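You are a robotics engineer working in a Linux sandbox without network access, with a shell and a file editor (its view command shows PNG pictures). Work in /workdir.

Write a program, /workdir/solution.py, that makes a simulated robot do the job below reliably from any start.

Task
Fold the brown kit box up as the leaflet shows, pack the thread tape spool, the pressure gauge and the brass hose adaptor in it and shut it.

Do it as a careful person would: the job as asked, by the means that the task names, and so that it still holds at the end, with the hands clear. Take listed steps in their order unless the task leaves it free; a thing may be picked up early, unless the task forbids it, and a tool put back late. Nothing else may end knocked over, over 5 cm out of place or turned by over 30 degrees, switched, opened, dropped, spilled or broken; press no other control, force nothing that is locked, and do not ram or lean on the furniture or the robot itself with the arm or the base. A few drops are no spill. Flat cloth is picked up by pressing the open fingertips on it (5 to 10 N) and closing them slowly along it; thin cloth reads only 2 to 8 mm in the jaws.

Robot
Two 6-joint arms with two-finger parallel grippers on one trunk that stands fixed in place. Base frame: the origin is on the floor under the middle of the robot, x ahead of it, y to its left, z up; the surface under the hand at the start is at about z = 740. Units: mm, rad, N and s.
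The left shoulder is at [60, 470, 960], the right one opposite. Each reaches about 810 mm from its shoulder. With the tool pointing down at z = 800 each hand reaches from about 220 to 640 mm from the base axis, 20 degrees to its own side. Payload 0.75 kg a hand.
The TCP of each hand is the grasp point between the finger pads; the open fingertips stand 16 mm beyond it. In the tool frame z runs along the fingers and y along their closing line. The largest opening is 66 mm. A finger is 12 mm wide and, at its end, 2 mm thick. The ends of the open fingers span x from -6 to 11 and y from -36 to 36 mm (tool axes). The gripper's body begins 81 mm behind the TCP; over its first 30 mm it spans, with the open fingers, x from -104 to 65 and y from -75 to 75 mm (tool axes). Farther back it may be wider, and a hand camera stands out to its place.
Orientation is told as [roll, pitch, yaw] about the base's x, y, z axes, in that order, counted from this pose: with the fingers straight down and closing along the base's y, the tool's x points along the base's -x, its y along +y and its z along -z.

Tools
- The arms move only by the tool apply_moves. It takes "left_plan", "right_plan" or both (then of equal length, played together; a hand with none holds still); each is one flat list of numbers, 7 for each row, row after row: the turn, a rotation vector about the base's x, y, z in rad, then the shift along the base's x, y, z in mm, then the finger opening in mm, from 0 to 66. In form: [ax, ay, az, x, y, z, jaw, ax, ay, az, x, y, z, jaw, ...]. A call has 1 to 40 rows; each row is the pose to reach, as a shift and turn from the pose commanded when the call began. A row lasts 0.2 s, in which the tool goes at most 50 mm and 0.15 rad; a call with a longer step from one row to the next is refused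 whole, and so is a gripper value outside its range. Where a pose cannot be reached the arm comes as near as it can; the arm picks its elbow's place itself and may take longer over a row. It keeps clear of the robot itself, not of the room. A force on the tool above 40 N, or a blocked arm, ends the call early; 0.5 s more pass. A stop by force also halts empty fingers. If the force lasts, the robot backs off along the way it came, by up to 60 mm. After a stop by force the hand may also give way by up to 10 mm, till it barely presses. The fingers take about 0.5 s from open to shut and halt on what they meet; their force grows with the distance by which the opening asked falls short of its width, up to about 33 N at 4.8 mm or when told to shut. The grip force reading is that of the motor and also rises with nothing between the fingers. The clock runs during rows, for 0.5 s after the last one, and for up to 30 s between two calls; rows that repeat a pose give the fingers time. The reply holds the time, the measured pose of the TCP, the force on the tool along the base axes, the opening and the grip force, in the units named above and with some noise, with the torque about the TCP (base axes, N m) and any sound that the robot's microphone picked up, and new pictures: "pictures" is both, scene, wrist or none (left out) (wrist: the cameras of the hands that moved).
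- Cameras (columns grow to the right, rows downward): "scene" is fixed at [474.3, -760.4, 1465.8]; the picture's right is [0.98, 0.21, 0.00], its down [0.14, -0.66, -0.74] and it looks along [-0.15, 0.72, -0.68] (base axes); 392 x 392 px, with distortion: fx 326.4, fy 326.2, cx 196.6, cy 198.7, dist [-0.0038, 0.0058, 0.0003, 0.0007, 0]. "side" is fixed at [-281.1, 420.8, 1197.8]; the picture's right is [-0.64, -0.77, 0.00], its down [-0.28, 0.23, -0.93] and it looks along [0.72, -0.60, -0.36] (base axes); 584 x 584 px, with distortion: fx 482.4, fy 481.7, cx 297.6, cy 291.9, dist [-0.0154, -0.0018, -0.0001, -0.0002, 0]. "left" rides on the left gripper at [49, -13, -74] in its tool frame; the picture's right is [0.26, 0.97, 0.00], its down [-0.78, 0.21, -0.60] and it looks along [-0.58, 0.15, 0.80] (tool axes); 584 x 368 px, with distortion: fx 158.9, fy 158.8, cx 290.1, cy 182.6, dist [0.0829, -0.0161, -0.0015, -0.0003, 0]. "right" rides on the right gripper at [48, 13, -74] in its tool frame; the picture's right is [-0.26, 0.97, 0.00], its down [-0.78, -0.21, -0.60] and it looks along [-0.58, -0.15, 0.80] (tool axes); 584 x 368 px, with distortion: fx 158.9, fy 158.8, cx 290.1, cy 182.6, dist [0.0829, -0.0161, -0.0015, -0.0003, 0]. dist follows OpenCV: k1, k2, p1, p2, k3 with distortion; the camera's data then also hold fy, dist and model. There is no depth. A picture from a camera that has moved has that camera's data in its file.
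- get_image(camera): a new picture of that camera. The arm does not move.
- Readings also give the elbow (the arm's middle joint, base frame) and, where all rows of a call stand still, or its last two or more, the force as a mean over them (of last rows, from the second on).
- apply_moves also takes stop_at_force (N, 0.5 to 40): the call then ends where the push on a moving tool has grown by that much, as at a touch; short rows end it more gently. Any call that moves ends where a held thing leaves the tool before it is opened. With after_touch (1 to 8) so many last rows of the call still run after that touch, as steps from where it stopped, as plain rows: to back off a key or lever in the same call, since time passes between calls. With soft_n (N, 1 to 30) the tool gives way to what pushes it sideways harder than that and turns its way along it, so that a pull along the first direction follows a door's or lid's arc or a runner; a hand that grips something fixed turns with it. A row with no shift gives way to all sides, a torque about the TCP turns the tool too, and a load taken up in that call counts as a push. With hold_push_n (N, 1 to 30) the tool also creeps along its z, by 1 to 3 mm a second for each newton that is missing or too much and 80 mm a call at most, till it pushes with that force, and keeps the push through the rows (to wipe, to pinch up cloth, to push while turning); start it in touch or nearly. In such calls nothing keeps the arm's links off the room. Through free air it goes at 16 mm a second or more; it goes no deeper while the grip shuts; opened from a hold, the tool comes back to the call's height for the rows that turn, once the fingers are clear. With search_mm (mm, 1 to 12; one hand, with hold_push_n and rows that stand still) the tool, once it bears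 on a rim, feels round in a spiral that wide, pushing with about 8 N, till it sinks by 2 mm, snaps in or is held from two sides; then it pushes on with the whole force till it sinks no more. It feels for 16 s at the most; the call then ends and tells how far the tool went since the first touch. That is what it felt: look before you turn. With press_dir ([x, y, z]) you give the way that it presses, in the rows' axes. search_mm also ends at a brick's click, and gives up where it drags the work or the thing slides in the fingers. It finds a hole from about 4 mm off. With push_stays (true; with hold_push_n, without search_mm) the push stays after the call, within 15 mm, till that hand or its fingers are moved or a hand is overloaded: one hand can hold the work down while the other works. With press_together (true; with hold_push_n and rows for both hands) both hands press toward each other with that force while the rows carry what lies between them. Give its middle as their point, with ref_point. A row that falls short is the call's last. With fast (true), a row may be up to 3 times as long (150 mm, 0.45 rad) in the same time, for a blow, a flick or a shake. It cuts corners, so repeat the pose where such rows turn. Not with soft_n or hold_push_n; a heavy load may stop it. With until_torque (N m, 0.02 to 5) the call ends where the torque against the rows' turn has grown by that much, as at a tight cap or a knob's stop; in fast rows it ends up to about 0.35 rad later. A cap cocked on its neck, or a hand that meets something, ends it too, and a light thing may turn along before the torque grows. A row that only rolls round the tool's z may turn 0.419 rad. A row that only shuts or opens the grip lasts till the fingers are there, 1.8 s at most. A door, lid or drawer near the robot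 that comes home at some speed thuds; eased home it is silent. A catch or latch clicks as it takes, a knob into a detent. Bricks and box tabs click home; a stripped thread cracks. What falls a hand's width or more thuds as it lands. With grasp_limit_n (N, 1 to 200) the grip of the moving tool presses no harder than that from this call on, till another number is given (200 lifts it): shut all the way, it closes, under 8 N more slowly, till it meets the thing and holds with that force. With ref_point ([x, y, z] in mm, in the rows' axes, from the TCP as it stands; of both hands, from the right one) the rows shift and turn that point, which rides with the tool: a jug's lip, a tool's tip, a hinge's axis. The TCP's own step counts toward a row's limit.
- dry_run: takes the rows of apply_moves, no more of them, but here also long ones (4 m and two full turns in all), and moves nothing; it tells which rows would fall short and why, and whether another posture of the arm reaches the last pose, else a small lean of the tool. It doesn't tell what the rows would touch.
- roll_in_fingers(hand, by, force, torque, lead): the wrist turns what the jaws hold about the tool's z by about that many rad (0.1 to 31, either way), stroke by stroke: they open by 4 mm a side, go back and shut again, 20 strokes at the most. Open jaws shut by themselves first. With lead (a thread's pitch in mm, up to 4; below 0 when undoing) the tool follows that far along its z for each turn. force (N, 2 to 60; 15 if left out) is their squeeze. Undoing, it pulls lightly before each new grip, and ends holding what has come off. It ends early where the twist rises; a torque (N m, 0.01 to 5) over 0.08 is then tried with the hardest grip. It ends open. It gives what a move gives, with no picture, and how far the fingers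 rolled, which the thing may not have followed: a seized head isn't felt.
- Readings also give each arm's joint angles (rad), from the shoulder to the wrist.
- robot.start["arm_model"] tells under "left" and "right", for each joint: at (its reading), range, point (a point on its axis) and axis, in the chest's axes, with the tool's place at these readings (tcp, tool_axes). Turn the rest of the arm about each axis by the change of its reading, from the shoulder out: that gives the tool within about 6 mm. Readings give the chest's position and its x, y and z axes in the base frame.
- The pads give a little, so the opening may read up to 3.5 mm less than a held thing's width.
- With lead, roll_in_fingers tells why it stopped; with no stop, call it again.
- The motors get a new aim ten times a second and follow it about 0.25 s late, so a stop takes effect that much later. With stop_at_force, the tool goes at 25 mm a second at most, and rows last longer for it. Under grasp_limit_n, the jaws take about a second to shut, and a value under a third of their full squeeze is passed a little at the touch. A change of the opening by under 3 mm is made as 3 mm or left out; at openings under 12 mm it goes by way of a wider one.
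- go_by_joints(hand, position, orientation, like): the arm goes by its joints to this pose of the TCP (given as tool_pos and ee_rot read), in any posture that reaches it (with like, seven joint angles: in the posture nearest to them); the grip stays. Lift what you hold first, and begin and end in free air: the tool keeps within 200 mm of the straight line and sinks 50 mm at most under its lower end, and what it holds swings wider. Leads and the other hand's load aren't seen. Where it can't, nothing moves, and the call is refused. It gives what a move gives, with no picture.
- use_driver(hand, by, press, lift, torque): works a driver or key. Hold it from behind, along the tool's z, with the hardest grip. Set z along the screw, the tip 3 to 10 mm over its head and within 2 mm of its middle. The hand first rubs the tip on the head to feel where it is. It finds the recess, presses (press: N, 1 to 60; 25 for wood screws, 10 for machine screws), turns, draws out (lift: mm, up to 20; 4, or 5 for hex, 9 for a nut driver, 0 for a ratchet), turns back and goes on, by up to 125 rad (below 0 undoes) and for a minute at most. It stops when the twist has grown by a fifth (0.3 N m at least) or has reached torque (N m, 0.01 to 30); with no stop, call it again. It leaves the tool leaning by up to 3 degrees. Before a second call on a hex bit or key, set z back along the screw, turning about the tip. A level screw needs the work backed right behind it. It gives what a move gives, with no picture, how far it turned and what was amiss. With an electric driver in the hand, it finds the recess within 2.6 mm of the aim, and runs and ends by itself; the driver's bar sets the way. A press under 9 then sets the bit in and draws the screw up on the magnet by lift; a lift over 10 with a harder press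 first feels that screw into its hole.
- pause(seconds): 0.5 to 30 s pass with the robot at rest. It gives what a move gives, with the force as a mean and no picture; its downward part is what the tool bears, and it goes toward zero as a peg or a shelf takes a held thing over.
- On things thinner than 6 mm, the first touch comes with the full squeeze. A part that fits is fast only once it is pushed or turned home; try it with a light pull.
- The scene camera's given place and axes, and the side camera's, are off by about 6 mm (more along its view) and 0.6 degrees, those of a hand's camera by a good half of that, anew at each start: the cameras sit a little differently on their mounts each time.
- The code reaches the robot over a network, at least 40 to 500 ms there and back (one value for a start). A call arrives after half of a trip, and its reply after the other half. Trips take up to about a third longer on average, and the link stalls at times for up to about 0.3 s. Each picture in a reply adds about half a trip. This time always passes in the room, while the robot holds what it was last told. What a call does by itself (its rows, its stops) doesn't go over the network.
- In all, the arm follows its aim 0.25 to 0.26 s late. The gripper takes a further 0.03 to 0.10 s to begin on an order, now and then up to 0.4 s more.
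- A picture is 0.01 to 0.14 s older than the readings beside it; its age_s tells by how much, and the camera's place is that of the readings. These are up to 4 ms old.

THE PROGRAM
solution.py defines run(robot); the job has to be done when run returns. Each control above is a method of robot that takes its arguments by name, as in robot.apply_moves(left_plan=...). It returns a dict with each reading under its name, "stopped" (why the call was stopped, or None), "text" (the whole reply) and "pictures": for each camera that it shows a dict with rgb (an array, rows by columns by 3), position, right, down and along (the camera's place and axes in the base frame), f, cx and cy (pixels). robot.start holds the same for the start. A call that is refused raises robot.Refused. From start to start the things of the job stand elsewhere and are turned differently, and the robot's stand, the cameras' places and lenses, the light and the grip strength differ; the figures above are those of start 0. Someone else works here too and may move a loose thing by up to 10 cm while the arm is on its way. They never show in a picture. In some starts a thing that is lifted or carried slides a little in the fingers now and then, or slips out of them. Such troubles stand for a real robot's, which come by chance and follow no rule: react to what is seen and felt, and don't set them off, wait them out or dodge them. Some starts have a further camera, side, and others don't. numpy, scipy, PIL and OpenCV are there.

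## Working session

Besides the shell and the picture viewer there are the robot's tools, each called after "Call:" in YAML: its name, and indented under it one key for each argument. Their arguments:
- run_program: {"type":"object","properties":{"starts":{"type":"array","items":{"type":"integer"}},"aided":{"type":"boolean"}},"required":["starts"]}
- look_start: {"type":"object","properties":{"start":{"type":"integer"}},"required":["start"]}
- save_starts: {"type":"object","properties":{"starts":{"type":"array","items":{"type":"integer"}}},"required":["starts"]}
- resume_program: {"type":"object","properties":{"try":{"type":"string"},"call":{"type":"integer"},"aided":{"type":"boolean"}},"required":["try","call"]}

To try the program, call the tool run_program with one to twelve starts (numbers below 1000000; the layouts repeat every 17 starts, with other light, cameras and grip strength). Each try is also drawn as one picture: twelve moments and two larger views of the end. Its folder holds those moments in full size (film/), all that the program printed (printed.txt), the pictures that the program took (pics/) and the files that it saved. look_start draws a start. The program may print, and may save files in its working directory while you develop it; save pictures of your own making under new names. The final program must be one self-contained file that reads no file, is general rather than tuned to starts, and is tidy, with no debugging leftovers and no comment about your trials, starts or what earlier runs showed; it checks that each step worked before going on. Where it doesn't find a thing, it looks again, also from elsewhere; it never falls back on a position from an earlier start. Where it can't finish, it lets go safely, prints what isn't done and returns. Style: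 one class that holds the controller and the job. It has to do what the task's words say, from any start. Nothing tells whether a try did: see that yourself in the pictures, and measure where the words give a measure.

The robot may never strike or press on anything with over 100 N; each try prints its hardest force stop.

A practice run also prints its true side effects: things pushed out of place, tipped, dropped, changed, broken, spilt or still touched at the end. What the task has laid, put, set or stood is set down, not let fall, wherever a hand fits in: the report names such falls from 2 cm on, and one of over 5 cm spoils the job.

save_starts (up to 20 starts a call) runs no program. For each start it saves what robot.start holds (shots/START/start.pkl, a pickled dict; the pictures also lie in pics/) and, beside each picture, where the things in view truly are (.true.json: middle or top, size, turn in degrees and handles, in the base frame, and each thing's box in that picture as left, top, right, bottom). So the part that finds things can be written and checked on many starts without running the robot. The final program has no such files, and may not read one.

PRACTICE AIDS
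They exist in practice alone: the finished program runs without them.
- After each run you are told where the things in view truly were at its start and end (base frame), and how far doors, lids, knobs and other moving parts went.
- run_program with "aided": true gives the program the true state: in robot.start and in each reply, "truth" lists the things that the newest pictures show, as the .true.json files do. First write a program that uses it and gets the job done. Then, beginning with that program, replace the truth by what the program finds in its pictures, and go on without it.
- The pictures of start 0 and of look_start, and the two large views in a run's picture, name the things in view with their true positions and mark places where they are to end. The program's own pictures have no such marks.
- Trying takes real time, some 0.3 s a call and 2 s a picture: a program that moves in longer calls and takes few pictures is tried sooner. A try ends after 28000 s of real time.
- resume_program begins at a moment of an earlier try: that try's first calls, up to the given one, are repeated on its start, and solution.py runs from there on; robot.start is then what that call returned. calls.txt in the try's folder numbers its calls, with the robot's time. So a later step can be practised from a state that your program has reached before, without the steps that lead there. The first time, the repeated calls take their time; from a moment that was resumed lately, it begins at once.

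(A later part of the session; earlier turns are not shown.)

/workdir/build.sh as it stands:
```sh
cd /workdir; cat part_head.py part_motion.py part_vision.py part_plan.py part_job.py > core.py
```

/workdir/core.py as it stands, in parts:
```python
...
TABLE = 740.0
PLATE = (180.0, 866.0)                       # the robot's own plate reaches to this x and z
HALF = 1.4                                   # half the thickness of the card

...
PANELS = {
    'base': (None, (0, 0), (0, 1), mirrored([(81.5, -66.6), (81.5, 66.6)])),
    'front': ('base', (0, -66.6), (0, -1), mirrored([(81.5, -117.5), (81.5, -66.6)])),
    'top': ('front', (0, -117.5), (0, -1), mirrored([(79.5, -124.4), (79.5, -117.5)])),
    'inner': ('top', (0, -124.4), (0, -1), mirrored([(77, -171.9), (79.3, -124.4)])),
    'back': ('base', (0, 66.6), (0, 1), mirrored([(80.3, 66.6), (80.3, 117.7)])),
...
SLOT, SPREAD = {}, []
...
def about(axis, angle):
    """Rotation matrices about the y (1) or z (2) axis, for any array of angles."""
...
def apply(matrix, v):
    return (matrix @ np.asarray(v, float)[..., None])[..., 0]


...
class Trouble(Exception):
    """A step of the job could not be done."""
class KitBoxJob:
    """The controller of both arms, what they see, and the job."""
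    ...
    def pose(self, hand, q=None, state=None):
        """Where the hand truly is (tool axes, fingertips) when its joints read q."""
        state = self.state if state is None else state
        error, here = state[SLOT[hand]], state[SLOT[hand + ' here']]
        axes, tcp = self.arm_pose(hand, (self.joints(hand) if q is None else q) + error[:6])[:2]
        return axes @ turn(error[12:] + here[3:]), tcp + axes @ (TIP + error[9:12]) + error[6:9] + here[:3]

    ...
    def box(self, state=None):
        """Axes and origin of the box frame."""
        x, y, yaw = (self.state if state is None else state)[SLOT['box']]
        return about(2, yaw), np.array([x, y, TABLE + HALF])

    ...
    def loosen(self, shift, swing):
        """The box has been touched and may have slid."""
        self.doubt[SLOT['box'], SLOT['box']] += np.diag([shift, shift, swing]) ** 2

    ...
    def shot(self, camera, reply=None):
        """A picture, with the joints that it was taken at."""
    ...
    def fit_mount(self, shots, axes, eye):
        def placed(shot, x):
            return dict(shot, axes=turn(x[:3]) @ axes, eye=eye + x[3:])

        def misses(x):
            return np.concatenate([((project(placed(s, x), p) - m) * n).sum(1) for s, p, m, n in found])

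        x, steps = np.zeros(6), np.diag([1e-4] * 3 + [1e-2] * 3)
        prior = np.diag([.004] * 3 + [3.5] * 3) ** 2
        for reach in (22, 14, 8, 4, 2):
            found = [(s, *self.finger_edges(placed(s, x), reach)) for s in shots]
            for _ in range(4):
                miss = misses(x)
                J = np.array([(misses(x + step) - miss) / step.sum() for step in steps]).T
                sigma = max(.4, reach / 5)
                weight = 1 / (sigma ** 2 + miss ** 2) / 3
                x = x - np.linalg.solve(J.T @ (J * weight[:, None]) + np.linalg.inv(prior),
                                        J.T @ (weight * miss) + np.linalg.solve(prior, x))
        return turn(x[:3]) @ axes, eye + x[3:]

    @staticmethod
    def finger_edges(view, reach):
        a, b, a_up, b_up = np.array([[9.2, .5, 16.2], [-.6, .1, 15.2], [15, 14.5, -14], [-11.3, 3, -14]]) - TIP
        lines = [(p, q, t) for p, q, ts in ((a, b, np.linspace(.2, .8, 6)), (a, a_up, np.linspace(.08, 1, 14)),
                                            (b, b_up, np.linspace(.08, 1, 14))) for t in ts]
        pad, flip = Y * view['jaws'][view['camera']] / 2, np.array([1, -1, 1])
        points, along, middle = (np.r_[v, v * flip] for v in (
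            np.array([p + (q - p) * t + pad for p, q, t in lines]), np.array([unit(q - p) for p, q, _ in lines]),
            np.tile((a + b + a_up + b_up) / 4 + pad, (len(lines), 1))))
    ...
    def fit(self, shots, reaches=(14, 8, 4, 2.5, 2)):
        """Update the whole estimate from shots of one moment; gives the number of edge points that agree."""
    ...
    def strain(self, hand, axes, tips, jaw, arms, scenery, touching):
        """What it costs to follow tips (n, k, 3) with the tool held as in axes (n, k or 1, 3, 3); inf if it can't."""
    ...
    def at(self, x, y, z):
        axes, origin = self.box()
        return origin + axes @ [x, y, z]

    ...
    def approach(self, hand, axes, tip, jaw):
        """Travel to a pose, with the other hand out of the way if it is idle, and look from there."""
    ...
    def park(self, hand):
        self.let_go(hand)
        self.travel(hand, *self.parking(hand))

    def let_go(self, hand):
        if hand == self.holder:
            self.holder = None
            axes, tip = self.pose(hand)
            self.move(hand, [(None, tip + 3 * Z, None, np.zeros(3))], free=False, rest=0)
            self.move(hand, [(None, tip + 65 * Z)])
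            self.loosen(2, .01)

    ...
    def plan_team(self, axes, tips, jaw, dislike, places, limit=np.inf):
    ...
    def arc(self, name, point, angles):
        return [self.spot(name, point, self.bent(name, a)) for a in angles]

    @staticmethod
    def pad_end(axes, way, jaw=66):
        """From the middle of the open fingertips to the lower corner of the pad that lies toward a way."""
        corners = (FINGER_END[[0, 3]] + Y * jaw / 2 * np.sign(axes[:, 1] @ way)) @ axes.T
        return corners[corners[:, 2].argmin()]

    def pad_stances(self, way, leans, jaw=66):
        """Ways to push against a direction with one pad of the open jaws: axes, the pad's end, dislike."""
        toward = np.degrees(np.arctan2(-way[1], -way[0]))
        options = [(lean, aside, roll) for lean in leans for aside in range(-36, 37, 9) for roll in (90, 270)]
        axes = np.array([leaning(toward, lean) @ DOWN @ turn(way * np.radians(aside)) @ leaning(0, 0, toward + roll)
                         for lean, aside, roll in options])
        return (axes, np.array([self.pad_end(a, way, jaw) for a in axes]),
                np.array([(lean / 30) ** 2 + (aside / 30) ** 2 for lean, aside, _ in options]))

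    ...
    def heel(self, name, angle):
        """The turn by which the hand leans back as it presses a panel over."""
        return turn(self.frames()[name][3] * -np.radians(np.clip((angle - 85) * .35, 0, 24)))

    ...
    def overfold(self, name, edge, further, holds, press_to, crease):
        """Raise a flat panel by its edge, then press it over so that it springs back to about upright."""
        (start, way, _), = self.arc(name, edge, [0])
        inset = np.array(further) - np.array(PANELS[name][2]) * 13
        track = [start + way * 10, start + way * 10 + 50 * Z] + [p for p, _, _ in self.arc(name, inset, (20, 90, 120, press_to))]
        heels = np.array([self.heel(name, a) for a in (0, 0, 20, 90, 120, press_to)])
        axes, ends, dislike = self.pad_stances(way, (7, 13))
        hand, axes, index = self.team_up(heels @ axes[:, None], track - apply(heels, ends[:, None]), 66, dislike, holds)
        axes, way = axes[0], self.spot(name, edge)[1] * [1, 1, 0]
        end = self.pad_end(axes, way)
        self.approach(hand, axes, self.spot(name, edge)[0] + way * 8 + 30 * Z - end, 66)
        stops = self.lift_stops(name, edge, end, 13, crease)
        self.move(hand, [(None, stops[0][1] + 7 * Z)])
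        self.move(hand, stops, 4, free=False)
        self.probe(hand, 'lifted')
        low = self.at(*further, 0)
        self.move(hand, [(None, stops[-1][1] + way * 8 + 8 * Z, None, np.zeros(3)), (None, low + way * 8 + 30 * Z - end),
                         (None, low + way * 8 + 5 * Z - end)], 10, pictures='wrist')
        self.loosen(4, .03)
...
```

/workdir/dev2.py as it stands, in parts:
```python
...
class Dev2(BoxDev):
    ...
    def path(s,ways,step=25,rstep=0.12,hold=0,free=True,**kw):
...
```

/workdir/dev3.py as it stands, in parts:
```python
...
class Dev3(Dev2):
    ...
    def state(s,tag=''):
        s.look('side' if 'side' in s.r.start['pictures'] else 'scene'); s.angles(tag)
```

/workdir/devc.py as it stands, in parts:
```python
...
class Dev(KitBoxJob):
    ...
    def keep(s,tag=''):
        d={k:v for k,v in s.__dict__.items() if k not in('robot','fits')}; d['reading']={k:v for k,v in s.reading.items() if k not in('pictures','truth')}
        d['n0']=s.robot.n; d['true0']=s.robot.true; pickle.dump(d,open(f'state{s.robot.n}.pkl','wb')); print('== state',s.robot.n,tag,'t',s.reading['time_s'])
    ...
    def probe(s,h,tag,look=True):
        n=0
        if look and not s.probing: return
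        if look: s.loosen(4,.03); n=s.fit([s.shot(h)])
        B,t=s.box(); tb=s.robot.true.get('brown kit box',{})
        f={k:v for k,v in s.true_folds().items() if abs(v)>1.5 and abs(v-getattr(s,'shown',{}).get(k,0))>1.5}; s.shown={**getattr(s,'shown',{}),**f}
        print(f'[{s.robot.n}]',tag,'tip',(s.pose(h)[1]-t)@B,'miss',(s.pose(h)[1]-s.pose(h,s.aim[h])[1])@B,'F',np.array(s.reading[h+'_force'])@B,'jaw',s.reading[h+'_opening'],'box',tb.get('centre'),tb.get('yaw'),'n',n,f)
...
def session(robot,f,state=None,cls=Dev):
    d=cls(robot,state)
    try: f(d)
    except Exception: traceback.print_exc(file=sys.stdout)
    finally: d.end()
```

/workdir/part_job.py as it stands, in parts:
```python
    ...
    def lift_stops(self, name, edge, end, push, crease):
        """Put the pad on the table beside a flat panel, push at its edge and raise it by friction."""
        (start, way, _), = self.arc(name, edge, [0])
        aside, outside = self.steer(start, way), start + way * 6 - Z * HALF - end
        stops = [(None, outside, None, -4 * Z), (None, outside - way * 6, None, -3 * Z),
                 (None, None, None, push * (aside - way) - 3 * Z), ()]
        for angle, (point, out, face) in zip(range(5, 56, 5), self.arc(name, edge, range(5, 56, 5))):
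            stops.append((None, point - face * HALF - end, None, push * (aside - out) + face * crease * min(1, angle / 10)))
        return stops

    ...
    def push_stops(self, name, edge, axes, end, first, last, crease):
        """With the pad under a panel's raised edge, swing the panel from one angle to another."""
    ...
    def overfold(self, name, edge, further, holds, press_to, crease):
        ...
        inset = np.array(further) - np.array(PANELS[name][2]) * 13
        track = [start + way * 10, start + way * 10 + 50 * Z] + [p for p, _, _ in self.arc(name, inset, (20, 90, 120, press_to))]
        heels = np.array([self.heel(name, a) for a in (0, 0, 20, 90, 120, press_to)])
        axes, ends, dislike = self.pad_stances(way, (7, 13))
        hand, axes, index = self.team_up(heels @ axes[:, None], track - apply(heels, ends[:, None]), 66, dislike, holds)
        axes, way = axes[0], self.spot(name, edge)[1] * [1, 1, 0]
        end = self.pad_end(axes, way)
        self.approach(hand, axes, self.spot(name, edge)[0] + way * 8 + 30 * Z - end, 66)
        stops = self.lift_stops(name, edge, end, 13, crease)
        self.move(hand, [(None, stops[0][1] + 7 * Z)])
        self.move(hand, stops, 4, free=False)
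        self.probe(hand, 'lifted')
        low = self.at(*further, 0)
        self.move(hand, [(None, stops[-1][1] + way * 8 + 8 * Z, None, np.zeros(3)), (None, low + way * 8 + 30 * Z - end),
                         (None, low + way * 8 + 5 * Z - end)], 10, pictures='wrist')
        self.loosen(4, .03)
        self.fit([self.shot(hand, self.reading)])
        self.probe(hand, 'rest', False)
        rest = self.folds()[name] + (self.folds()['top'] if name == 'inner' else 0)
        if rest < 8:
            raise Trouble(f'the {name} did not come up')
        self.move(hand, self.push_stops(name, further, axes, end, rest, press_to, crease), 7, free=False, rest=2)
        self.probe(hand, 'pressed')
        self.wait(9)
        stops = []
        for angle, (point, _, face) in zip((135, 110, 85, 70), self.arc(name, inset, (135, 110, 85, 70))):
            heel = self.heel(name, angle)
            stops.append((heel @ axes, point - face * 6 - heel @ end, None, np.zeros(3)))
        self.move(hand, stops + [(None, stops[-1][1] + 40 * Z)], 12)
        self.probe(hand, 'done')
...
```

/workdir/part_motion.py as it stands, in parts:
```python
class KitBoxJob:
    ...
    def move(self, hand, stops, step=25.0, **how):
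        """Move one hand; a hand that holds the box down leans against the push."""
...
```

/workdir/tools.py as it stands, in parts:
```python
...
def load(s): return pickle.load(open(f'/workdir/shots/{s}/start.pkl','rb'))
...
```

Call:
run_program:
  starts: [2,9,12,16]
  aided: true

```text
start 2: the program ran to its end; ended at 35 s after 5 calls; force stops 0; side effects: none; picture: runs/040_start2/film.png
truly, at the start (base frame, mm): brown kit box middle [425.0, 62.0, 741.0], turned 22.0 degrees; thread tape spool middle [266.0, -309.0, 749.0], turned 54.0 degrees; brown kit box inside top [425.0, 64.0, 743.0], turned 22.0 degrees; pressure gauge middle [513.0, -219.0, 750.0], turned -68.0 degrees; brass hose adaptor middle [422.0, -228.0, 751.0], turned -55.0 degrees; brown kit box left back ear middle [291.0, 106.0, 741.0], turned to 0.0 degrees (shut 90.0, open 0.0); brown kit box left side middle [326.0, 21.0, 741.0], turned to -0.0 degrees (shut 90.0, open 0.0); brown kit box left lid wing middle [267.0, 194.0, 741.0], turned to 0.0 degrees (shut 90.0, open 0.0); brown kit box back wall middle [390.0, 148.0, 741.0], turned to -0.0 degrees (shut 90.0, open 0.0); brown kit box left front ear middle [362.0, -64.0, 741.0], turned to -0.0 degrees (shut 90.0, open 0.0); brown kit box lid middle [357.0, 228.0, 741.0], turned to -0.0 degrees (shut 90.0, open 0.0); brown kit box front wall middle [460.0, -23.0, 741.0], turned to -0.0 degrees (shut 90.0, open 0.0); brown kit box inner wall middle [482.0, -76.0, 741.0], turned to -0.0 degrees (shut 90.0, open 0.0); brown kit box wall top middle [471.0, -50.0, 741.0], turned to -0.0 degrees (shut 90.0, open 0.0); brown kit box lid flap middle [326.0, 304.0, 741.0], turned to 0.0 degrees (shut 90.0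, open 0.0); brown kit box right back ear middle [489.0, 188.0, 741.0], turned to 0.0 degrees (shut 90.0, open 0.0)
truly, at the end (base frame, mm): brown kit box middle [425.0, 62.0, 741.0], turned 22.0 degrees; thread tape spool middle [266.0, -309.0, 749.0], turned 54.0 degrees; brown kit box inside top [425.0, 64.0, 743.0], turned 22.0 degrees; pressure gauge middle [513.0, -219.0, 750.0], turned -68.0 degrees; brass hose adaptor middle [422.0, -228.0, 751.0], turned -55.0 degrees; brown kit box left back ear middle [291.0, 106.0, 741.0], turned to 0.0 degrees (shut 90.0, open 0.0); brown kit box left side middle [326.0, 21.0, 741.0], turned to -0.0 degrees (shut 90.0, open 0.0); brown kit box left lid wing middle [267.0, 194.0, 741.0], turned to 0.0 degrees (shut 90.0, open 0.0); brown kit box back wall middle [390.0, 148.0, 741.0], turned to -0.0 degrees (shut 90.0, open 0.0); brown kit box left front ear middle [362.0, -64.0, 741.0], turned to -0.0 degrees (shut 90.0, open 0.0); brown kit box lid middle [357.0, 228.0, 741.0], turned to -0.0 degrees (shut 90.0, open 0.0); brown kit box front wall middle [460.0, -23.0, 741.0], turned to -0.0 degrees (shut 90.0, open 0.0); brown kit box inner wall middle [482.0, -76.0, 741.0], turned to -0.0 degrees (shut 90.0, open 0.0); brown kit box wall top middle [471.0, -50.0, 741.0], turned to -0.0 degrees (shut 90.0, open 0.0); brown kit box lid flap middle [326.0, 304.0, 741.0], turned to 0.0 degrees (shut 90.0, open 0.0); brown kit box right back ear middle [489.0, 188.0, 741.0], turned to 0.0 degrees (shut 90.0, open 0.0)
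truly, parts that move: brown kit box left back ear turns from 90 (shut) to 0 (open) degrees: 0 at the start, 0 to 0 on the way, 0 at the end; brown kit box left side turns from 90 (shut) to 0 (open) degrees: -0 at the start, -0 to -0 on the way, -0 at the end; brown kit box left lid wing turns from 90 (shut) to 0 (open) degrees: 0 at the start, 0 to 0 on the way, 0 at the end; brown kit box back wall turns from 90 (shut) to 0 (open) degrees: -0 at the start, -0 to -0 on the way, -0 at the end; brown kit box left front ear turns from 90 (shut) to 0 (open) degrees: -0 at the start, -0 to -0 on the way, -0 at the end; brown kit box lid turns from 90 (shut) to 0 (open) degrees: -0 at the start, -0 to -0 on the way, -0 at the end; brown kit box front wall turns from 90 (shut) to 0 (open) degrees: -0 at the start, -0 to -0 on the way, -0 at the end; brown kit box inner wall turns from 90 (shut) to 0 (open) degrees: -0 at the start, -0 to -0 on the way, -0 at the end

start 9: the program ran to its end; ended at 35 s after 5 calls; force stops 0; side effects: none; picture: runs/040_start9/film.png
truly, at the start (base frame, mm): brown kit box middle [432.0, 16.0, 741.0], turned -5.0 degrees; thread tape spool middle [454.0, -380.0, 749.0], turned 156.0 degrees; brown kit box inside top [432.0, 17.0, 743.0], turned -5.0 degrees; pressure gauge middle [481.0, -247.0, 750.0], turned -133.0 degrees; brass hose adaptor middle [342.0, -387.0, 751.0], turned -171.0 degrees; brown kit box left side middle [325.0, 26.0, 741.0], turned to -0.0 degrees (shut 90.0, open 0.0); brown kit box left front ear middle [317.0, -66.0, 741.0], turned to -0.0 degrees (shut 90.0, open 0.0); brown kit box left back ear middle [334.0, 117.0, 741.0], turned to 0.0 degrees (shut 90.0, open 0.0);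 brown kit box front wall middle [423.0, -76.0, 741.0], turned to -0.0 degrees (shut 90.0, open 0.0); brown kit box inner wall middle [418.0, -133.0, 741.0], turned to -0.0 degrees (shut 90.0, open 0.0); brown kit box back wall middle [441.0, 108.0, 741.0], turned to -0.0 degrees (shut 90.0, open 0.0); brown kit box wall top middle [421.0, -105.0, 741.0], turned to -0.0 degrees (shut 90.0, open 0.0); brown kit box left lid wing middle [354.0, 206.0, 741.0], turned to 0.0 degrees (shut 90.0, open 0.0); brown kit box lid middle [449.0, 194.0, 741.0], turned to -0.0 degrees (shut 90.0, open 0.0); brown kit box right side middle [539.0, 6.0, 741.0], turned to -0.0 degrees (shut 90.0, open 0.0); brown kit box right front ear middle [530.0, -86.0, 741.0], turned to -0.0 degrees (shut 90.0, open 0.0)
truly, at the end (base frame, mm): brown kit box middle [432.0, 16.0, 741.0], turned -5.0 degrees; thread tape spool middle [454.0, -380.0, 749.0], turned 156.0 degrees; brown kit box inside top [432.0, 17.0, 743.0], turned -5.0 degrees; pressure gauge middle [481.0, -247.0, 750.0], turned -133.0 degrees; brass hose adaptor middle [342.0, -387.0, 751.0], turned -171.0 degrees; brown kit box left side middle [325.0, 26.0, 741.0], turned to -0.0 degrees (shut 90.0, open 0.0); brown kit box left front ear middle [317.0, -66.0, 741.0], turned to -0.0 degrees (shut 90.0, open 0.0); brown kit box left back ear middle [334.0, 117.0, 741.0], turned to 0.0 degrees (shut 90.0, open 0.0); brown kit box front wall middle [423.0, -76.0, 741.0], turned to -0.0 degrees (shut 90.0, open 0.0); brown kit box inner wall middle [418.0, -133.0, 741.0], turned to -0.0 degrees (shut 90.0, open 0.0); brown kit box back wall middle [441.0, 108.0, 741.0], turned to -0.0 degrees (shut 90.0, open 0.0); brown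 kit box wall top middle [421.0, -105.0, 741.0], turned to -0.0 degrees (shut 90.0, open 0.0); brown kit box left lid wing middle [354.0, 206.0, 741.0], turned to 0.0 degrees (shut 90.0, open 0.0); brown kit box lid middle [449.0, 194.0, 741.0], turned to -0.0 degrees (shut 90.0, open 0.0); brown kit box right side middle [539.0, 6.0, 741.0], turned to -0.0 degrees (shut 90.0, open 0.0); brown kit box right front ear middle [530.0, -86.0, 741.0], turned to -0.0 degrees (shut 90.0, open 0.0)
truly, parts that move: brown kit box left side turns from 90 (shut) to 0 (open) degrees: -0 at the start, -0 to -0 on the way, -0 at the end; brown kit box left front ear turns from 90 (shut) to 0 (open) degrees: -0 at the start, -0 to -0 on the way, -0 at the end; brown kit box left back ear turns from 90 (shut) to 0 (open) degrees: 0 at the start, 0 to 0 on the way, 0 at the end; brown kit box front wall turns from 90 (shut) to 0 (open) degrees: -0 at the start, -0 to -0 on the way, -0 at the end; brown kit box inner wall turns from 90 (shut) to 0 (open) degrees: -0 at the start, -0 to -0 on the way, -0 at the end; brown kit box back wall turns from 90 (shut) to 0 (open) degrees: -0 at the start, -0 to -0 on the way, -0 at the end; brown kit box wall top turns from 90 (shut) to 0 (open) degrees: -0 at the start, -0 to -0 on the way, -0 at the end; brown kit box left lid wing turns from 90 (shut) to 0 (open) degrees: 0 at the start, 0 to 0 on the way, 0 at the end

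start 12: the program ran to its end; ended at 37 s after 5 calls; force stops 0; side effects: none; picture: runs/040_start12/film.png
truly, at the start (base frame, mm): brown kit box middle [463.0, 96.0, 741.0], turned -24.0 degrees; thread tape spool middle [490.0, -212.0, 749.0], turned 39.0 degrees; brown kit box inside top [463.0, 97.0, 743.0], turned -24.0 degrees; pressure gauge middle [590.0, -233.0, 750.0], turned -97.0 degrees; brass hose adaptor middle [391.0, -206.0, 751.0], turned 48.0 degrees; brown kit box left front ear middle [327.0, 55.0, 741.0], turned to -0.0 degrees (shut 90.0, open 0.0); brown kit box left side middle [365.0, 139.0, 741.0], turned to -0.0 degrees (shut 90.0, open 0.0); brown kit box front wall middle [425.0, 11.0, 741.0], turned to -0.0 degrees (shut 90.0, open 0.0); brown kit box wall top middle [413.0, -15.0, 741.0], turned to -0.0 degrees (shut 90.0, open 0.0); brown kit box inner wall middle [402.0, -41.0, 741.0], turned to -0.0 degrees (shut 90.0, open 0.0); brown kit box left back ear middle [402.0, 223.0, 741.0], turned to 0.0 degrees (shut 90.0, open 0.0); brown kit box back wall middle [500.0, 180.0, 741.0], turned to -0.0 degrees (shut 90.0, open 0.0); brown kit box right front ear middle [523.0, -32.0, 741.0], turned to -0.0 degrees (shut 90.0, open 0.0); brown kit box right side middle [561.0, 52.0, 741.0], turned to -0.0 degrees (shut 90.0, open 0.0); brown kit box left lid wing middle [449.0, 301.0, 741.0], turned to 0.0 degrees (shut 90.0, open 0.0); brown kit box right back ear middle [598.0, 136.0, 741.0], turned to 0.0 degrees (shut 90.0, open 0.0)
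truly, at the end (base frame, mm): brown kit box middle [463.0, 96.0, 741.0], turned -24.0 degrees; thread tape spool middle [490.0, -212.0, 749.0], turned 39.0 degrees; brown kit box inside top [463.0, 97.0, 743.0], turned -24.0 degrees; pressure gauge middle [590.0, -233.0, 750.0], turned -97.0 degrees; brass hose adaptor middle [391.0, -206.0, 751.0], turned 48.0 degrees; brown kit box left front ear middle [327.0, 55.0, 741.0], turned to -0.0 degrees (shut 90.0, open 0.0); brown kit box left side middle [365.0, 139.0, 741.0], turned to -0.0 degrees (shut 90.0, open 0.0); brown kit box front wall middle [425.0, 11.0, 741.0], turned to -0.0 degrees (shut 90.0, open 0.0); brown kit box wall top middle [413.0, -15.0, 741.0], turned to -0.0 degrees (shut 90.0, open 0.0); brown kit box inner wall middle [402.0, -41.0, 741.0], turned to -0.0 degrees (shut 90.0, open 0.0); brown kit box left back ear middle [402.0, 223.0, 741.0], turned to 0.0 degrees (shut 90.0, open 0.0); brown kit box back wall middle [500.0, 180.0, 741.0], turned to -0.0 degrees (shut 90.0, open 0.0); brown kit box right front ear middle [523.0, -32.0, 741.0], turned to -0.0 degrees (shut 90.0, open 0.0); brown kit box right side middle [561.0, 52.0, 741.0], turned to -0.0 degrees (shut 90.0, open 0.0); brown kit box left lid wing middle [449.0, 301.0, 741.0], turned to 0.0 degrees (shut 90.0, open 0.0); brown kit box right back ear middle [598.0, 136.0, 741.0], turned to 0.0 degrees (shut 90.0, open 0.0)
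truly, parts that move: brown kit box left front ear turns from 90 (shut) to 0 (open) degrees: -0 at the start, -0 to -0 on the way, -0 at the end; brown kit box left side turns from 90 (shut) to 0 (open) degrees: -0 at the start, -0 to -0 on the way, -0 at the end; brown kit box front wall turns from 90 (shut) to 0 (open) degrees: -0 at the start, -0 to -0 on the way, -0 at the end; brown kit box wall top turns from 90 (shut) to 0 (open) degrees: -0 at the start, -0 to -0 on the way, -0 at the end; brown kit box inner wall turns from 90 (shut) to 0 (open) degrees: -0 at the start, -0 to -0 on the way, -0 at the end; brown kit box left back ear turns from 90 (shut) to 0 (open) degrees: 0 at the start, 0 to 0 on the way, 0 at the end; brown kit box back wall turns from 90 (shut) to 0 (open) degrees: -0 at the start, -0 to -0 on the way, -0 at the end; brown kit box right front ear turns from 90 (shut) to 0 (open) degrees: -0 at the start, -0 to -0 on the way, -0 at the end

start 16: the program ran to its end; ended at 35 s after 5 calls; force stops 0; side effects: none; picture: runs/040_start16/film.png
truly, at the start (base frame, mm): brown kit box middle [368.0, 129.0, 741.0], turned 5.0 degrees; thread tape spool middle [422.0, -295.0, 749.0], turned 153.0 degrees; brown kit box inside top [368.0, 131.0, 743.0], turned 5.0 degrees; pressure gauge middle [330.0, -232.0, 750.0], turned -83.0 degrees; brass hose adaptor middle [226.0, -224.0, 751.0], turned -155.0 degrees; brown kit box front wall middle [377.0, 37.0, 741.0], turned to -0.0 degrees (shut 90.0, open 0.0); brown kit box wall top middle [380.0, 8.0, 741.0], turned to -0.0 degrees (shut 90.0, open 0.0); brown kit box left front ear middle [270.0, 27.0, 741.0], turned to -0.0 degrees (shut 90.0, open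 0.0); brown kit box inner wall middle [382.0, -20.0, 741.0], turned to -0.0 degrees (shut 90.0, open 0.0); brown kit box left side middle [262.0, 119.0, 741.0], turned to -0.0 degrees (shut 90.0, open 0.0); brown kit box right front ear middle [484.0, 47.0, 741.0], turned to -0.0 degrees (shut 90.0, open 0.0); brown kit box right side middle [475.0, 139.0, 741.0], turned to -0.0 degrees (shut 90.0, open 0.0); brown kit box back wall middle [360.0, 221.0, 741.0], turned to -0.0 degrees (shut 90.0, open 0.0); brown kit box left back ear middle [254.0, 211.0, 741.0], turned to 0.0 degrees (shut 90.0, open 0.0); brown kit box right back ear middle [467.0, 230.0, 741.0], turned to 0.0 degrees (shut 90.0, open 0.0); brown kit box lid middle [352.0, 308.0, 741.0], turned to -0.0 degrees (shut 90.0, open 0.0)
truly, at the end (base frame, mm): brown kit box middle [368.0, 129.0, 741.0], turned 5.0 degrees; thread tape spool middle [422.0, -295.0, 749.0], turned 153.0 degrees; brown kit box inside top [368.0, 131.0, 743.0], turned 5.0 degrees; pressure gauge middle [330.0, -232.0, 750.0], turned -83.0 degrees; brass hose adaptor middle [226.0, -224.0, 751.0], turned -155.0 degrees; brown kit box front wall middle [377.0, 37.0, 741.0], turned to -0.0 degrees (shut 90.0, open 0.0); brown kit box wall top middle [380.0, 8.0, 741.0], turned to -0.0 degrees (shut 90.0, open 0.0); brown kit box left front ear middle [270.0, 27.0, 741.0], turned to -0.0 degrees (shut 90.0, open 0.0); brown kit box inner wall middle [382.0, -20.0, 741.0], turned to -0.0 degrees (shut 90.0, open 0.0); brown kit box left side middle [262.0, 119.0, 741.0], turned to -0.0 degrees (shut 90.0, open 0.0); brown kit box right front ear middle [484.0, 47.0, 741.0], turned to -0.0 degrees (shut 90.0, open 0.0);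 brown kit box right side middle [475.0, 139.0, 741.0], turned to -0.0 degrees (shut 90.0, open 0.0); brown kit box back wall middle [360.0, 221.0, 741.0], turned to -0.0 degrees (shut 90.0, open 0.0); brown kit box left back ear middle [254.0, 211.0, 741.0], turned to 0.0 degrees (shut 90.0, open 0.0); brown kit box right back ear middle [467.0, 230.0, 741.0], turned to 0.0 degrees (shut 90.0, open 0.0); brown kit box lid middle [352.0, 308.0, 741.0], turned to -0.0 degrees (shut 90.0, open 0.0)
truly, parts that move: brown kit box front wall turns from 90 (shut) to 0 (open) degrees: -0 at the start, -0 to -0 on the way, -0 at the end; brown kit box wall top turns from 90 (shut) to 0 (open) degrees: -0 at the start, -0 to -0 on the way, -0 at the end; brown kit box left front ear turns from 90 (shut) to 0 (open) degrees: -0 at the start, -0 to -0 on the way, -0 at the end; brown kit box inner wall turns from 90 (shut) to 0 (open) degrees: -0 at the start, -0 to -0 on the way, -0 at the end; brown kit box left side turns from 90 (shut) to 0 (open) degrees: -0 at the start, -0 to -0 on the way, -0 at the end; brown kit box right front ear turns from 90 (shut) to 0 (open) degrees: -0 at the start, -0 to -0 on the way, -0 at the end; brown kit box right side turns from 90 (shut) to 0 (open) degrees: -0 at the start, -0 to -0 on the way, -0 at the end; brown kit box back wall turns from 90 (shut) to 0 (open) degrees: -0 at the start, -0 to -0 on the way, -0 at the end
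```

```bash
cd /workdir; cat runs/04*/out.txt; nproc
```

```text
1798295793.6081512 1798295820.6056077 26.997458696365356
1798295796.7235255 1798295823.7545223 27.030999422073364
1798295794.3399513 1798295821.164633 26.824683904647827
1798295797.24032 1798295825.671358 28.4310405254364
2
```

```bash
cd /workdir
python3 - <<'E'
import re
s=open('part_job.py').read()
s=s.replace("def pad_end(axes, way, jaw=66)","def pad_end(axes, way, jaw=PUSH_JAW)").replace("def pad_stances(self, way, leans, jaw=66)","def pad_stances(self, way, leans, jaw=PUSH_JAW)")
s=s.replace("track - apply(heels, ends[:, None]), 66, dislike","track - apply(heels, ends[:, None]), PUSH_JAW, dislike").replace("+ 30 * Z - end, 66)","+ 30 * Z - end, PUSH_JAW)")
s=s.replace("end = self.pad_end(axes, way)\n        stops = [(axes, self.at(0, -135","end = self.pad_end(axes, way, 66)\n        stops = [(axes, self.at(0, -135")
open('part_job.py','w').write(s)
s=open('part_head.py').read()
s=s.replace("PLATE = (180.0, 866.0)  ","PLATE = (200.0, 876.0)  ").replace("HALF = 1.4 ","PUSH_JAW = 30.0                              # the opening when one pad pushes a panel\nHALF = 1.4 ")
open('part_head.py','w').write(s)
E
sh build.sh; cat > p1.py <<'E'
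from core import *
import pickle,time
np.set_printoptions(precision=2,suppress=True,linewidth=200)
d=KitBoxJob.__new__(KitBoxJob); d.__dict__.update(pickle.load(open('runs/039_start2/state244.pkl','rb')))
d.holder=None
def test(pose):
    d.state[SLOT['box']]=pose[0],pose[1],np.radians(pose[2])
    name,edge,further,press_to='flap',(0,282.6),(0,282.6),168
    H=[(x,y,((y-195)/60)**2+(x/50)**2) for x in (-25,0,25) for y in (150,170,190)]
    (start, way, _), = d.arc(name, edge, [0])
    inset = np.array(further) - np.array(PANELS[name][2]) * 13
    track = [start + way * 10, start + way * 10 + 50 * Z] + [p for p, _, _ in d.arc(name, inset, (20, 90, 120, press_to))]
    heels = np.array([d.heel(name, a) for a in (0, 0, 20, 90, 120, press_to)])
    axes, ends, dislike = d.pad_stances(way, (7, 13))
    t=time.time(); r=d.plan_team(heels @ axes[:, None], track - apply(heels, ends[:, None]), 30, dislike, H)
    print(pose,r[:3],r[3] and r[3][1],r[3] and r[3][0][:,2],time.time()-t)
for p in [(446,-72,20),(446,-72,0),(420,-100,0),(400,-100,0),(400,-100,-20),(400,-130,-30),(380,-150,-40),(430,-120,10)]: test(p)
E
python3 p1.py
```

```text
(446, -72, 20) (np.float64(2.8461590390072575), 'left', 12) (np.float64(-25.0), np.float64(150.0)) [ 0.06  0.34 -0.94] 0.14293289184570312
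(446, -72, 0) (np.float64(2.666545507864692), 'left', 8) (np.float64(-25.0), np.float64(150.0)) [ 0.43  0.25 -0.87] 0.08860588073730469
(420, -100, 0) (np.float64(2.6340579000365127), 'left', 8) (np.float64(-25.0), np.float64(150.0)) [ 0.43  0.25 -0.87] 0.12050580978393555
(400, -100, 0) (np.float64(2.6367883532919665), 'left', 8) (np.float64(-25.0), np.float64(150.0)) [ 0.43  0.25 -0.87] 0.13108587265014648
(400, -100, -20) (np.float64(2.6755468187451164), 'left', 8) (np.float64(-25.0), np.float64(150.0)) [ 0.49  0.09 -0.87] 0.10950946807861328
(400, -130, -30) (np.float64(3.353162793525599), 'left', 4) (np.float64(0.0), np.float64(150.0)) [ 0.    0.5  -0.87] 0.11155390739440918
(380, -150, -40) (np.float64(2.923155089480895), 'left', 2) (np.float64(25.0), np.float64(150.0)) [ 0.06  0.34 -0.94] 0.14249134063720703
(430, -120, 10) (np.float64(2.9284001210264403), 'left', 10) (np.float64(-25.0), np.float64(150.0)) [ 0.12  0.32 -0.94] 0.16913294792175293
```

```bash
cd /workdir; cat > solution.py <<'E'
import sys; sys.path.insert(0,'/workdir')
from devc import *
def wall_grips(d,ys,leans):
    B=d.box()[0]; out=[]
    for g in (1,-1):
        for y in ys:
            for lean in leans:
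                for flip in (1,-1):
                    z=np.array([0,np.sin(np.radians(lean)),-np.cos(np.radians(lean))]); 
                    out.append((B@np.c_[np.cross(X*flip,z),X*flip,z],d.at(g*81.5,y,34),(g,y,lean,flip)))
    return out
def job(d):
    H=[(x,y,((y-195)/30)**2+(x/50)**2) for x in (-25,0,25) for y in (150,170,190)]
    d.overfold('flap',(0,282.6),(0,282.6),H,170,4.8); d.keep()
    d.park('left'); d.let_go('right')
    goal=np.array([410,0,0.]); now=d.state[SLOT['box']].copy()
    G=wall_grips(d,(-25,),(30,40,50)); A=np.array([g[0] for g in G]); T=np.array([g[1] for g in G])
    sw=about(2,goal[2]-now[2]); o=d.box()[1]; T2=(T-o)@sw.T+np.r_[goal[:2],o[2]]
    axes=np.stack([A,A,sw@A],1); tips=np.stack([T-A[:,:,2]*45,T,T2],1)
    cost=d.strain('right',axes,tips,24,(),np.zeros((0,4)),True)+np.array([(50-g[2][2])/20 for g in G]); i=cost.argmin(); print(cost,G[i][2])
    d.approach('right',A[i],T[i]-A[i][:,2]*50,34)
    G=wall_grips(d,(-25,),(30,40,50)); a,t,_=G[i]
    d.move('right',[(a,t)],12); d.move('right',[(None,None,12),(None,None,0),(),()],free=False); d.probe('right','pinched')
    now=d.state[SLOT['box']].copy(); sw=about(2,goal[2]-now[2]); o=d.box()[1]
    d.move('right',[(sw@a,(t-o)@sw.T+np.r_[goal[:2],o[2]])],14,free=False)
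    d.state[SLOT['box']]=goal; d.loosen(4,.05); d.probe('right','moved')
    d.move('right',[(None,None,None,-8*Z)],free=False); d.holder='right'; d.probe('right','holding'); d.keep()
def run(robot): session(robot,job,'/workdir/runs/039_start2/state244.pkl')
E
```

```text
(no output)
```

Call:
resume_program:
  try: "039_start2"
  call: 244
  aided: true

```text
start 2: the program ran to its end; ended at 599 s after 10 calls; force stops 0; side effects: kit box lid is still touched; picture: runs/041_start2/film.png
truly, at the start (base frame, mm): brown kit box middle [425.0, 62.0, 741.0], turned 22.0 degrees; thread tape spool middle [266.0, -309.0, 749.0], turned 54.0 degrees; brown kit box inside top [425.0, 64.0, 743.0], turned 22.0 degrees; pressure gauge middle [513.0, -219.0, 750.0], turned -68.0 degrees; brass hose adaptor middle [422.0, -228.0, 751.0], turned -55.0 degrees; brown kit box left back ear middle [291.0, 106.0, 741.0], turned to 0.0 degrees (shut 90.0, open 0.0); brown kit box left side middle [326.0, 21.0, 741.0], turned to -0.0 degrees (shut 90.0, open 0.0); brown kit box left lid wing middle [267.0, 194.0, 741.0], turned to 0.0 degrees (shut 90.0, open 0.0); brown kit box back wall middle [390.0, 148.0, 741.0], turned to -0.0 degrees (shut 90.0, open 0.0); brown kit box left front ear middle [362.0, -64.0, 741.0], turned to -0.0 degrees (shut 90.0, open 0.0); brown kit box lid middle [357.0, 228.0, 741.0], turned to -0.0 degrees (shut 90.0, open 0.0); brown kit box front wall middle [460.0, -23.0, 741.0], turned to -0.0 degrees (shut 90.0, open 0.0); brown kit box inner wall middle [482.0, -76.0, 741.0], turned to -0.0 degrees (shut 90.0, open 0.0); brown kit box wall top middle [471.0, -50.0, 741.0], turned to -0.0 degrees (shut 90.0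, open 0.0); brown kit box lid flap middle [326.0, 304.0, 741.0], turned to 0.0 degrees (shut 90.0, open 0.0); brown kit box right back ear middle [489.0, 188.0, 741.0], turned to 0.0 degrees (shut 90.0, open 0.0)
truly, at the end (base frame, mm): brown kit box middle [445.0, -70.0, 742.0], turned 20.0 degrees; thread tape spool middle [266.0, -309.0, 749.0], turned 54.0 degrees; brown kit box inside top [445.0, -69.0, 743.0], turned 20.0 degrees; pressure gauge middle [513.0, -219.0, 750.0], turned -68.0 degrees; brass hose adaptor middle [381.0, -292.0, 751.0], turned -47.0 degrees; brown kit box lid flap middle [355.0, 175.0, 743.0], turned to 5.6 degrees (shut 90.0, open 0.0); brown kit box lid middle [383.0, 98.0, 741.0], turned to 0.1 degrees (shut 90.0, open 0.0); brown kit box left lid wing middle [313.0, 75.0, 760.0], turned to 100.6 degrees (shut 90.0, open 0.0); brown kit box back wall middle [413.0, 16.0, 741.0], turned to -0.1 degrees (shut 90.0, open 0.0); brown kit box left back ear middle [373.0, -28.0, 767.0], turned to 86.5 degrees (shut 90.0, open 0.0); brown kit box right lid wing middle [453.0, 127.0, 760.0], turned to 94.8 degrees (shut 90.0, open 0.0); brown kit box right back ear middle [472.0, 9.0, 767.0], turned to 86.2 degrees (shut 90.0, open 0.0); brown kit box left side middle [369.0, -98.0, 767.0], turned to 89.9 degrees (shut 90.0, open 0.0); brown kit box right side middle [522.0, -42.0, 767.0], turned to 90.1 degrees (shut 90.0, open 0.0); brown kit box wall top middle [467.0, -130.0, 793.0], turned to 79.5 degrees (shut 90.0, open 0.0); brown kit box front wall middle [468.0, -133.0, 767.0], turned to 89.5 degrees (shut 90.0, open 0.0)
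truly, parts that move: brown kit box left back ear turns from 90 (shut) to 0 (open) degrees: 0 at the start, 0 to 86.9 on the way, 86.5 at the end; brown kit box left side turns from 90 (shut) to 0 (open) degrees: -0 at the start, -0 to 90 on the way, 89.9 at the end; brown kit box left lid wing turns from 90 (shut) to 0 (open) degrees: 0 at the start, 0 to 168.7 on the way, 100.6 at the end; brown kit box back wall turns from 90 (shut) to 0 (open) degrees: -0 at the start, -0.1 to -0 on the way, -0.1 at the end; brown kit box left front ear turns from 90 (shut) to 0 (open) degrees: -0 at the start, -0 to 89.6 on the way, 89.6 at the end; brown kit box lid turns from 90 (shut) to 0 (open) degrees: -0 at the start, -0.1 to 0.1 on the way, 0.1 at the end; brown kit box front wall turns from 90 (shut) to 0 (open) degrees: -0 at the start, -0 to 89.5 on the way, 89.5 at the end; brown kit box inner wall turns from 90 (shut) to 0 (open) degrees: -0 at the start, -0 to 99.6 on the way, 99.6 at the end
```

```bash
cd /workdir; cat $(ls -d runs/* | tail -1)/out.txt
```

```text
[244] team 3.62 left 12 (np.float64(-25.0), np.float64(170.0))
[253] lifted tip [-21.2 237.8  35.8] miss [-16.7 -13.3   0.1] F [-1.   2.1 -2.1] jaw 30.0 box [445.0, -70.0, 742.0] 20.0 n 65 {'flap': 5.6}
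[254] rest tip [ -7.3 275.5   6.9] miss [-1.8 -0.2 -1.5] F [ 0.6 -1.6  3. ] jaw 30.0 box [445.0, -70.0, 742.0] 20.0 n 0 {}
Traceback (most recent call last):
  File "/workdir/devc.py", line 55, in session
    try: f(d)
         ~^^^
  File "solution.py", line 14, in job
    d.overfold('flap',(0,282.6),(0,282.6),H,170,4.8); d.keep()
    ~~~~~~~~~~^^^^^^^^^^^^^^^^^^^^^^^^^^^^^^^^^^^^^^
  File "/workdir/core.py", line 887, in overfold
    raise Trouble(f'the {name} did not come up')
core.Trouble: the flap did not come up
```

```bash
cd /workdir; python3 - <<'E'
s=open('part_job.py').read()
a=s.index("        stops = self.lift_stops(name, edge, end, 13, crease)\n"); b=s.index("        self.move(hand, self.push_stops(")
s=s[:a]+'''        for _ in range(4):
            stops = self.lift_stops(name, edge, end, 13, crease)
            self.move(hand, [(None, stops[0][1] + 7 * Z)])
            self.move(hand, stops, 4, free=False)
            slipped = (self.pose(hand)[1] - stops[-1][1]) @ way < -7
            self.probe(hand, 'lifted')
            self.move(hand, [(None, stops[-1][1] + way * 8 + 8 * Z, None, np.zeros(3)), (None, stops[0][1] + way * 2 + 30 * Z)], 10, pictures='wrist')
            self.loosen(3, .02)
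            self.fit([self.shot(hand, self.reading)])
            self.probe(hand, 'rest', False)
            if not slipped:
                break
        else:
            raise Trouble(f'the {name} did not come up')
        rest = 19
        self.move(hand, [(None, self.at(*further, 5) + way * 8 - end)], 10)
'''+s[b:]
s=s.replace("zip(range(5, 56, 5), self.arc(name, edge, range(5, 56, 5)))","zip(range(5, 46, 5), self.arc(name, edge, range(5, 46, 5)))")
open('part_job.py','w').write(s)
s=open('solution.py').read()
s=s.replace("(x/50)**2) for x in (-25,0,25)","(x/15)**2) for x in (-25,0,25)")
open('solution.py','w').write(s)
E
sh build.sh
```

```text
(no output)
```

Call:
resume_program:
  try: "039_start2"
  call: 244
  aided: true

```text
start 2: the program ran to its end; ended at 640 s after 27 calls; force stops 0; side effects: kit box roll is still touched; kit box left side is still touched; picture: runs/042_start2/film.png
truly, at the start (base frame, mm): brown kit box middle [425.0, 62.0, 741.0], turned 22.0 degrees; thread tape spool middle [266.0, -309.0, 749.0], turned 54.0 degrees; brown kit box inside top [425.0, 64.0, 743.0], turned 22.0 degrees; pressure gauge middle [513.0, -219.0, 750.0], turned -68.0 degrees; brass hose adaptor middle [422.0, -228.0, 751.0], turned -55.0 degrees; brown kit box left back ear middle [291.0, 106.0, 741.0], turned to 0.0 degrees (shut 90.0, open 0.0); brown kit box left side middle [326.0, 21.0, 741.0], turned to -0.0 degrees (shut 90.0, open 0.0); brown kit box left lid wing middle [267.0, 194.0, 741.0], turned to 0.0 degrees (shut 90.0, open 0.0); brown kit box back wall middle [390.0, 148.0, 741.0], turned to -0.0 degrees (shut 90.0, open 0.0); brown kit box left front ear middle [362.0, -64.0, 741.0], turned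 to -0.0 degrees (shut 90.0, open 0.0); brown kit box lid middle [357.0, 228.0, 741.0], turned to -0.0 degrees (shut 90.0, open 0.0); brown kit box front wall middle [460.0, -23.0, 741.0], turned to -0.0 degrees (shut 90.0, open 0.0); brown kit box inner wall middle [482.0, -76.0, 741.0], turned to -0.0 degrees (shut 90.0, open 0.0); brown kit box wall top middle [471.0, -50.0, 741.0], turned to -0.0 degrees (shut 90.0, open 0.0); brown kit box lid flap middle [326.0, 304.0, 741.0], turned to 0.0 degrees (shut 90.0, open 0.0); brown kit box right back ear middle [489.0, 188.0, 741.0], turned to 0.0 degrees (shut 90.0, open 0.0)
truly, at the end (base frame, mm): brown kit box middle [424.0, 16.0, 748.0], turned -2.0 degrees; thread tape spool middle [266.0, -309.0, 749.0], turned 54.0 degrees; brown kit box inside top [424.0, 18.0, 749.0], turned -2.0 degrees; pressure gauge middle [513.0, -219.0, 750.0], turned -68.0 degrees; brass hose adaptor middle [381.0, -292.0, 751.0], turned -47.0 degrees; brown kit box left side middle [341.0, 19.0, 767.0], turned to 91.4 degrees (shut 90.0, open 0.0); brown kit box wall top middle [418.0, -47.0, 798.0], turned to 91.4 degrees (shut 90.0, open 0.0); brown kit box inner wall middle [420.0, -43.0, 773.0], turned to 87.8 degrees (shut 90.0, open 0.0); brown kit box front wall middle [420.0, -51.0, 773.0], turned to 89.4 degrees (shut 90.0, open 0.0); brown kit box left back ear middle [372.0, 83.0, 768.0], turned to 86.5 degrees (shut 90.0, open 0.0); brown kit box right front ear middle [472.0, -49.0, 777.0], turned to 89.6 degrees (shut 90.0, open 0.0); brown kit box right side middle [503.0, 14.0, 780.0], turned to 90.1 degrees (shut 90.0, open 0.0); brown kit box back wall middle [427.0, 108.0, 748.0], turned to -0.0 degrees (shut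 90.0, open 0.0); brown kit box right back ear middle [477.0, 80.0, 777.0], turned to 86.1 degrees (shut 90.0, open 0.0); brown kit box lid flap middle [430.0, 252.0, 768.0], turned to 103.1 degrees (shut 90.0, open 0.0); brown kit box left lid wing middle [355.0, 201.0, 761.0], turned to 100.5 degrees (shut 90.0, open 0.0)
truly, parts that move: brown kit box left back ear turns from 90 (shut) to 0 (open) degrees: 0 at the start, 0 to 86.5 on the way, 86.5 at the end; brown kit box left side turns from 90 (shut) to 0 (open) degrees: -0 at the start, -0 to 91.5 on the way, 91.4 at the end; brown kit box left lid wing turns from 90 (shut) to 0 (open) degrees: 0 at the start, 0 to 100.6 on the way, 100.5 at the end; brown kit box back wall turns from 90 (shut) to 0 (open) degrees: -0 at the start, -0.1 to -0 on the way, -0 at the end; brown kit box left front ear turns from 90 (shut) to 0 (open) degrees: -0 at the start, -0 to 89.6 on the way, 89.6 at the end; brown kit box lid turns from 90 (shut) to 0 (open) degrees: -0 at the start, -0 to 0.1 on the way, 0 at the end; brown kit box front wall turns from 90 (shut) to 0 (open) degrees: -0 at the start, -0 to 90.6 on the way, 89.4 at the end; brown kit box inner wall turns from 90 (shut) to 0 (open) degrees: -0 at the start, -0 to 99.6 on the way, 87.8 at the end
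```

```bash
cd /workdir; cat $(ls -d runs/* | tail -1)/out.txt
```

```text
[244] team 4.62 left 12 (np.float64(0.0), np.float64(150.0))
[253] lifted tip [ -4.7 254.6  32.2] miss [ 0.7 -3.   1.3] F [ 1.6  9.2 -0.4] jaw 31.8 box [446.0, -70.0, 742.0] 20.0 n 53 {'flap': 46.2}
[254] rest tip [ -7.  273.8  31.6] miss [-1.7 -0.5  1. ] F [ 3.7 -6.6 -3.3] jaw 30.0 box [445.0, -69.0, 742.0] 20.0 n 0 {'flap': 19.3}
[257] pressed tip [ -6.7 196.5  14. ] miss [-2.5  5.2 -2.5] F [-4.8 13.8 15.6] jaw 30.4 box [445.0, -69.0, 742.0] 20.0 n 154 {'flap': 172.0}
[260] done tip [ -4.8 241.2  69.4] miss [ 0.6 -0.   0.6] F [-1.1 -0.1 -4.7] jaw 30.0 box [445.0, -69.0, 742.0] 20.0 n 99 {'flap': 103.2}
== state 260  t 618.9
[inf inf inf inf inf inf 1.5 1.7 1.1 1.4 0.3 0.5] (-1, -25, 50, 1)
[267] pinched tip [-67.5 -25.3  52.1] miss [14.1 -0.3 18. ] F [-0.9 -3.4 17.1] jaw 1.8 box [454.0, -51.0, 742.0] 16.0 n 9 {'top': 91.5, 'inner': 87.7}
[269] moved tip [-66.8 -21.1  52.3] miss [14.7  4.  18. ] F [6.3 0.6 8.8] jaw 1.8 box [424.0, 16.0, 743.0] -2.0 n 22 {}
[271] holding tip [-69.8 -21.   52.4] miss [11.8  4.  18.2] F [ 4.1 -0.8 13.7] jaw 1.8 box [424.0, 16.0, 748.0] -2.0 n 27 {}
== state 271  t 639.2
```

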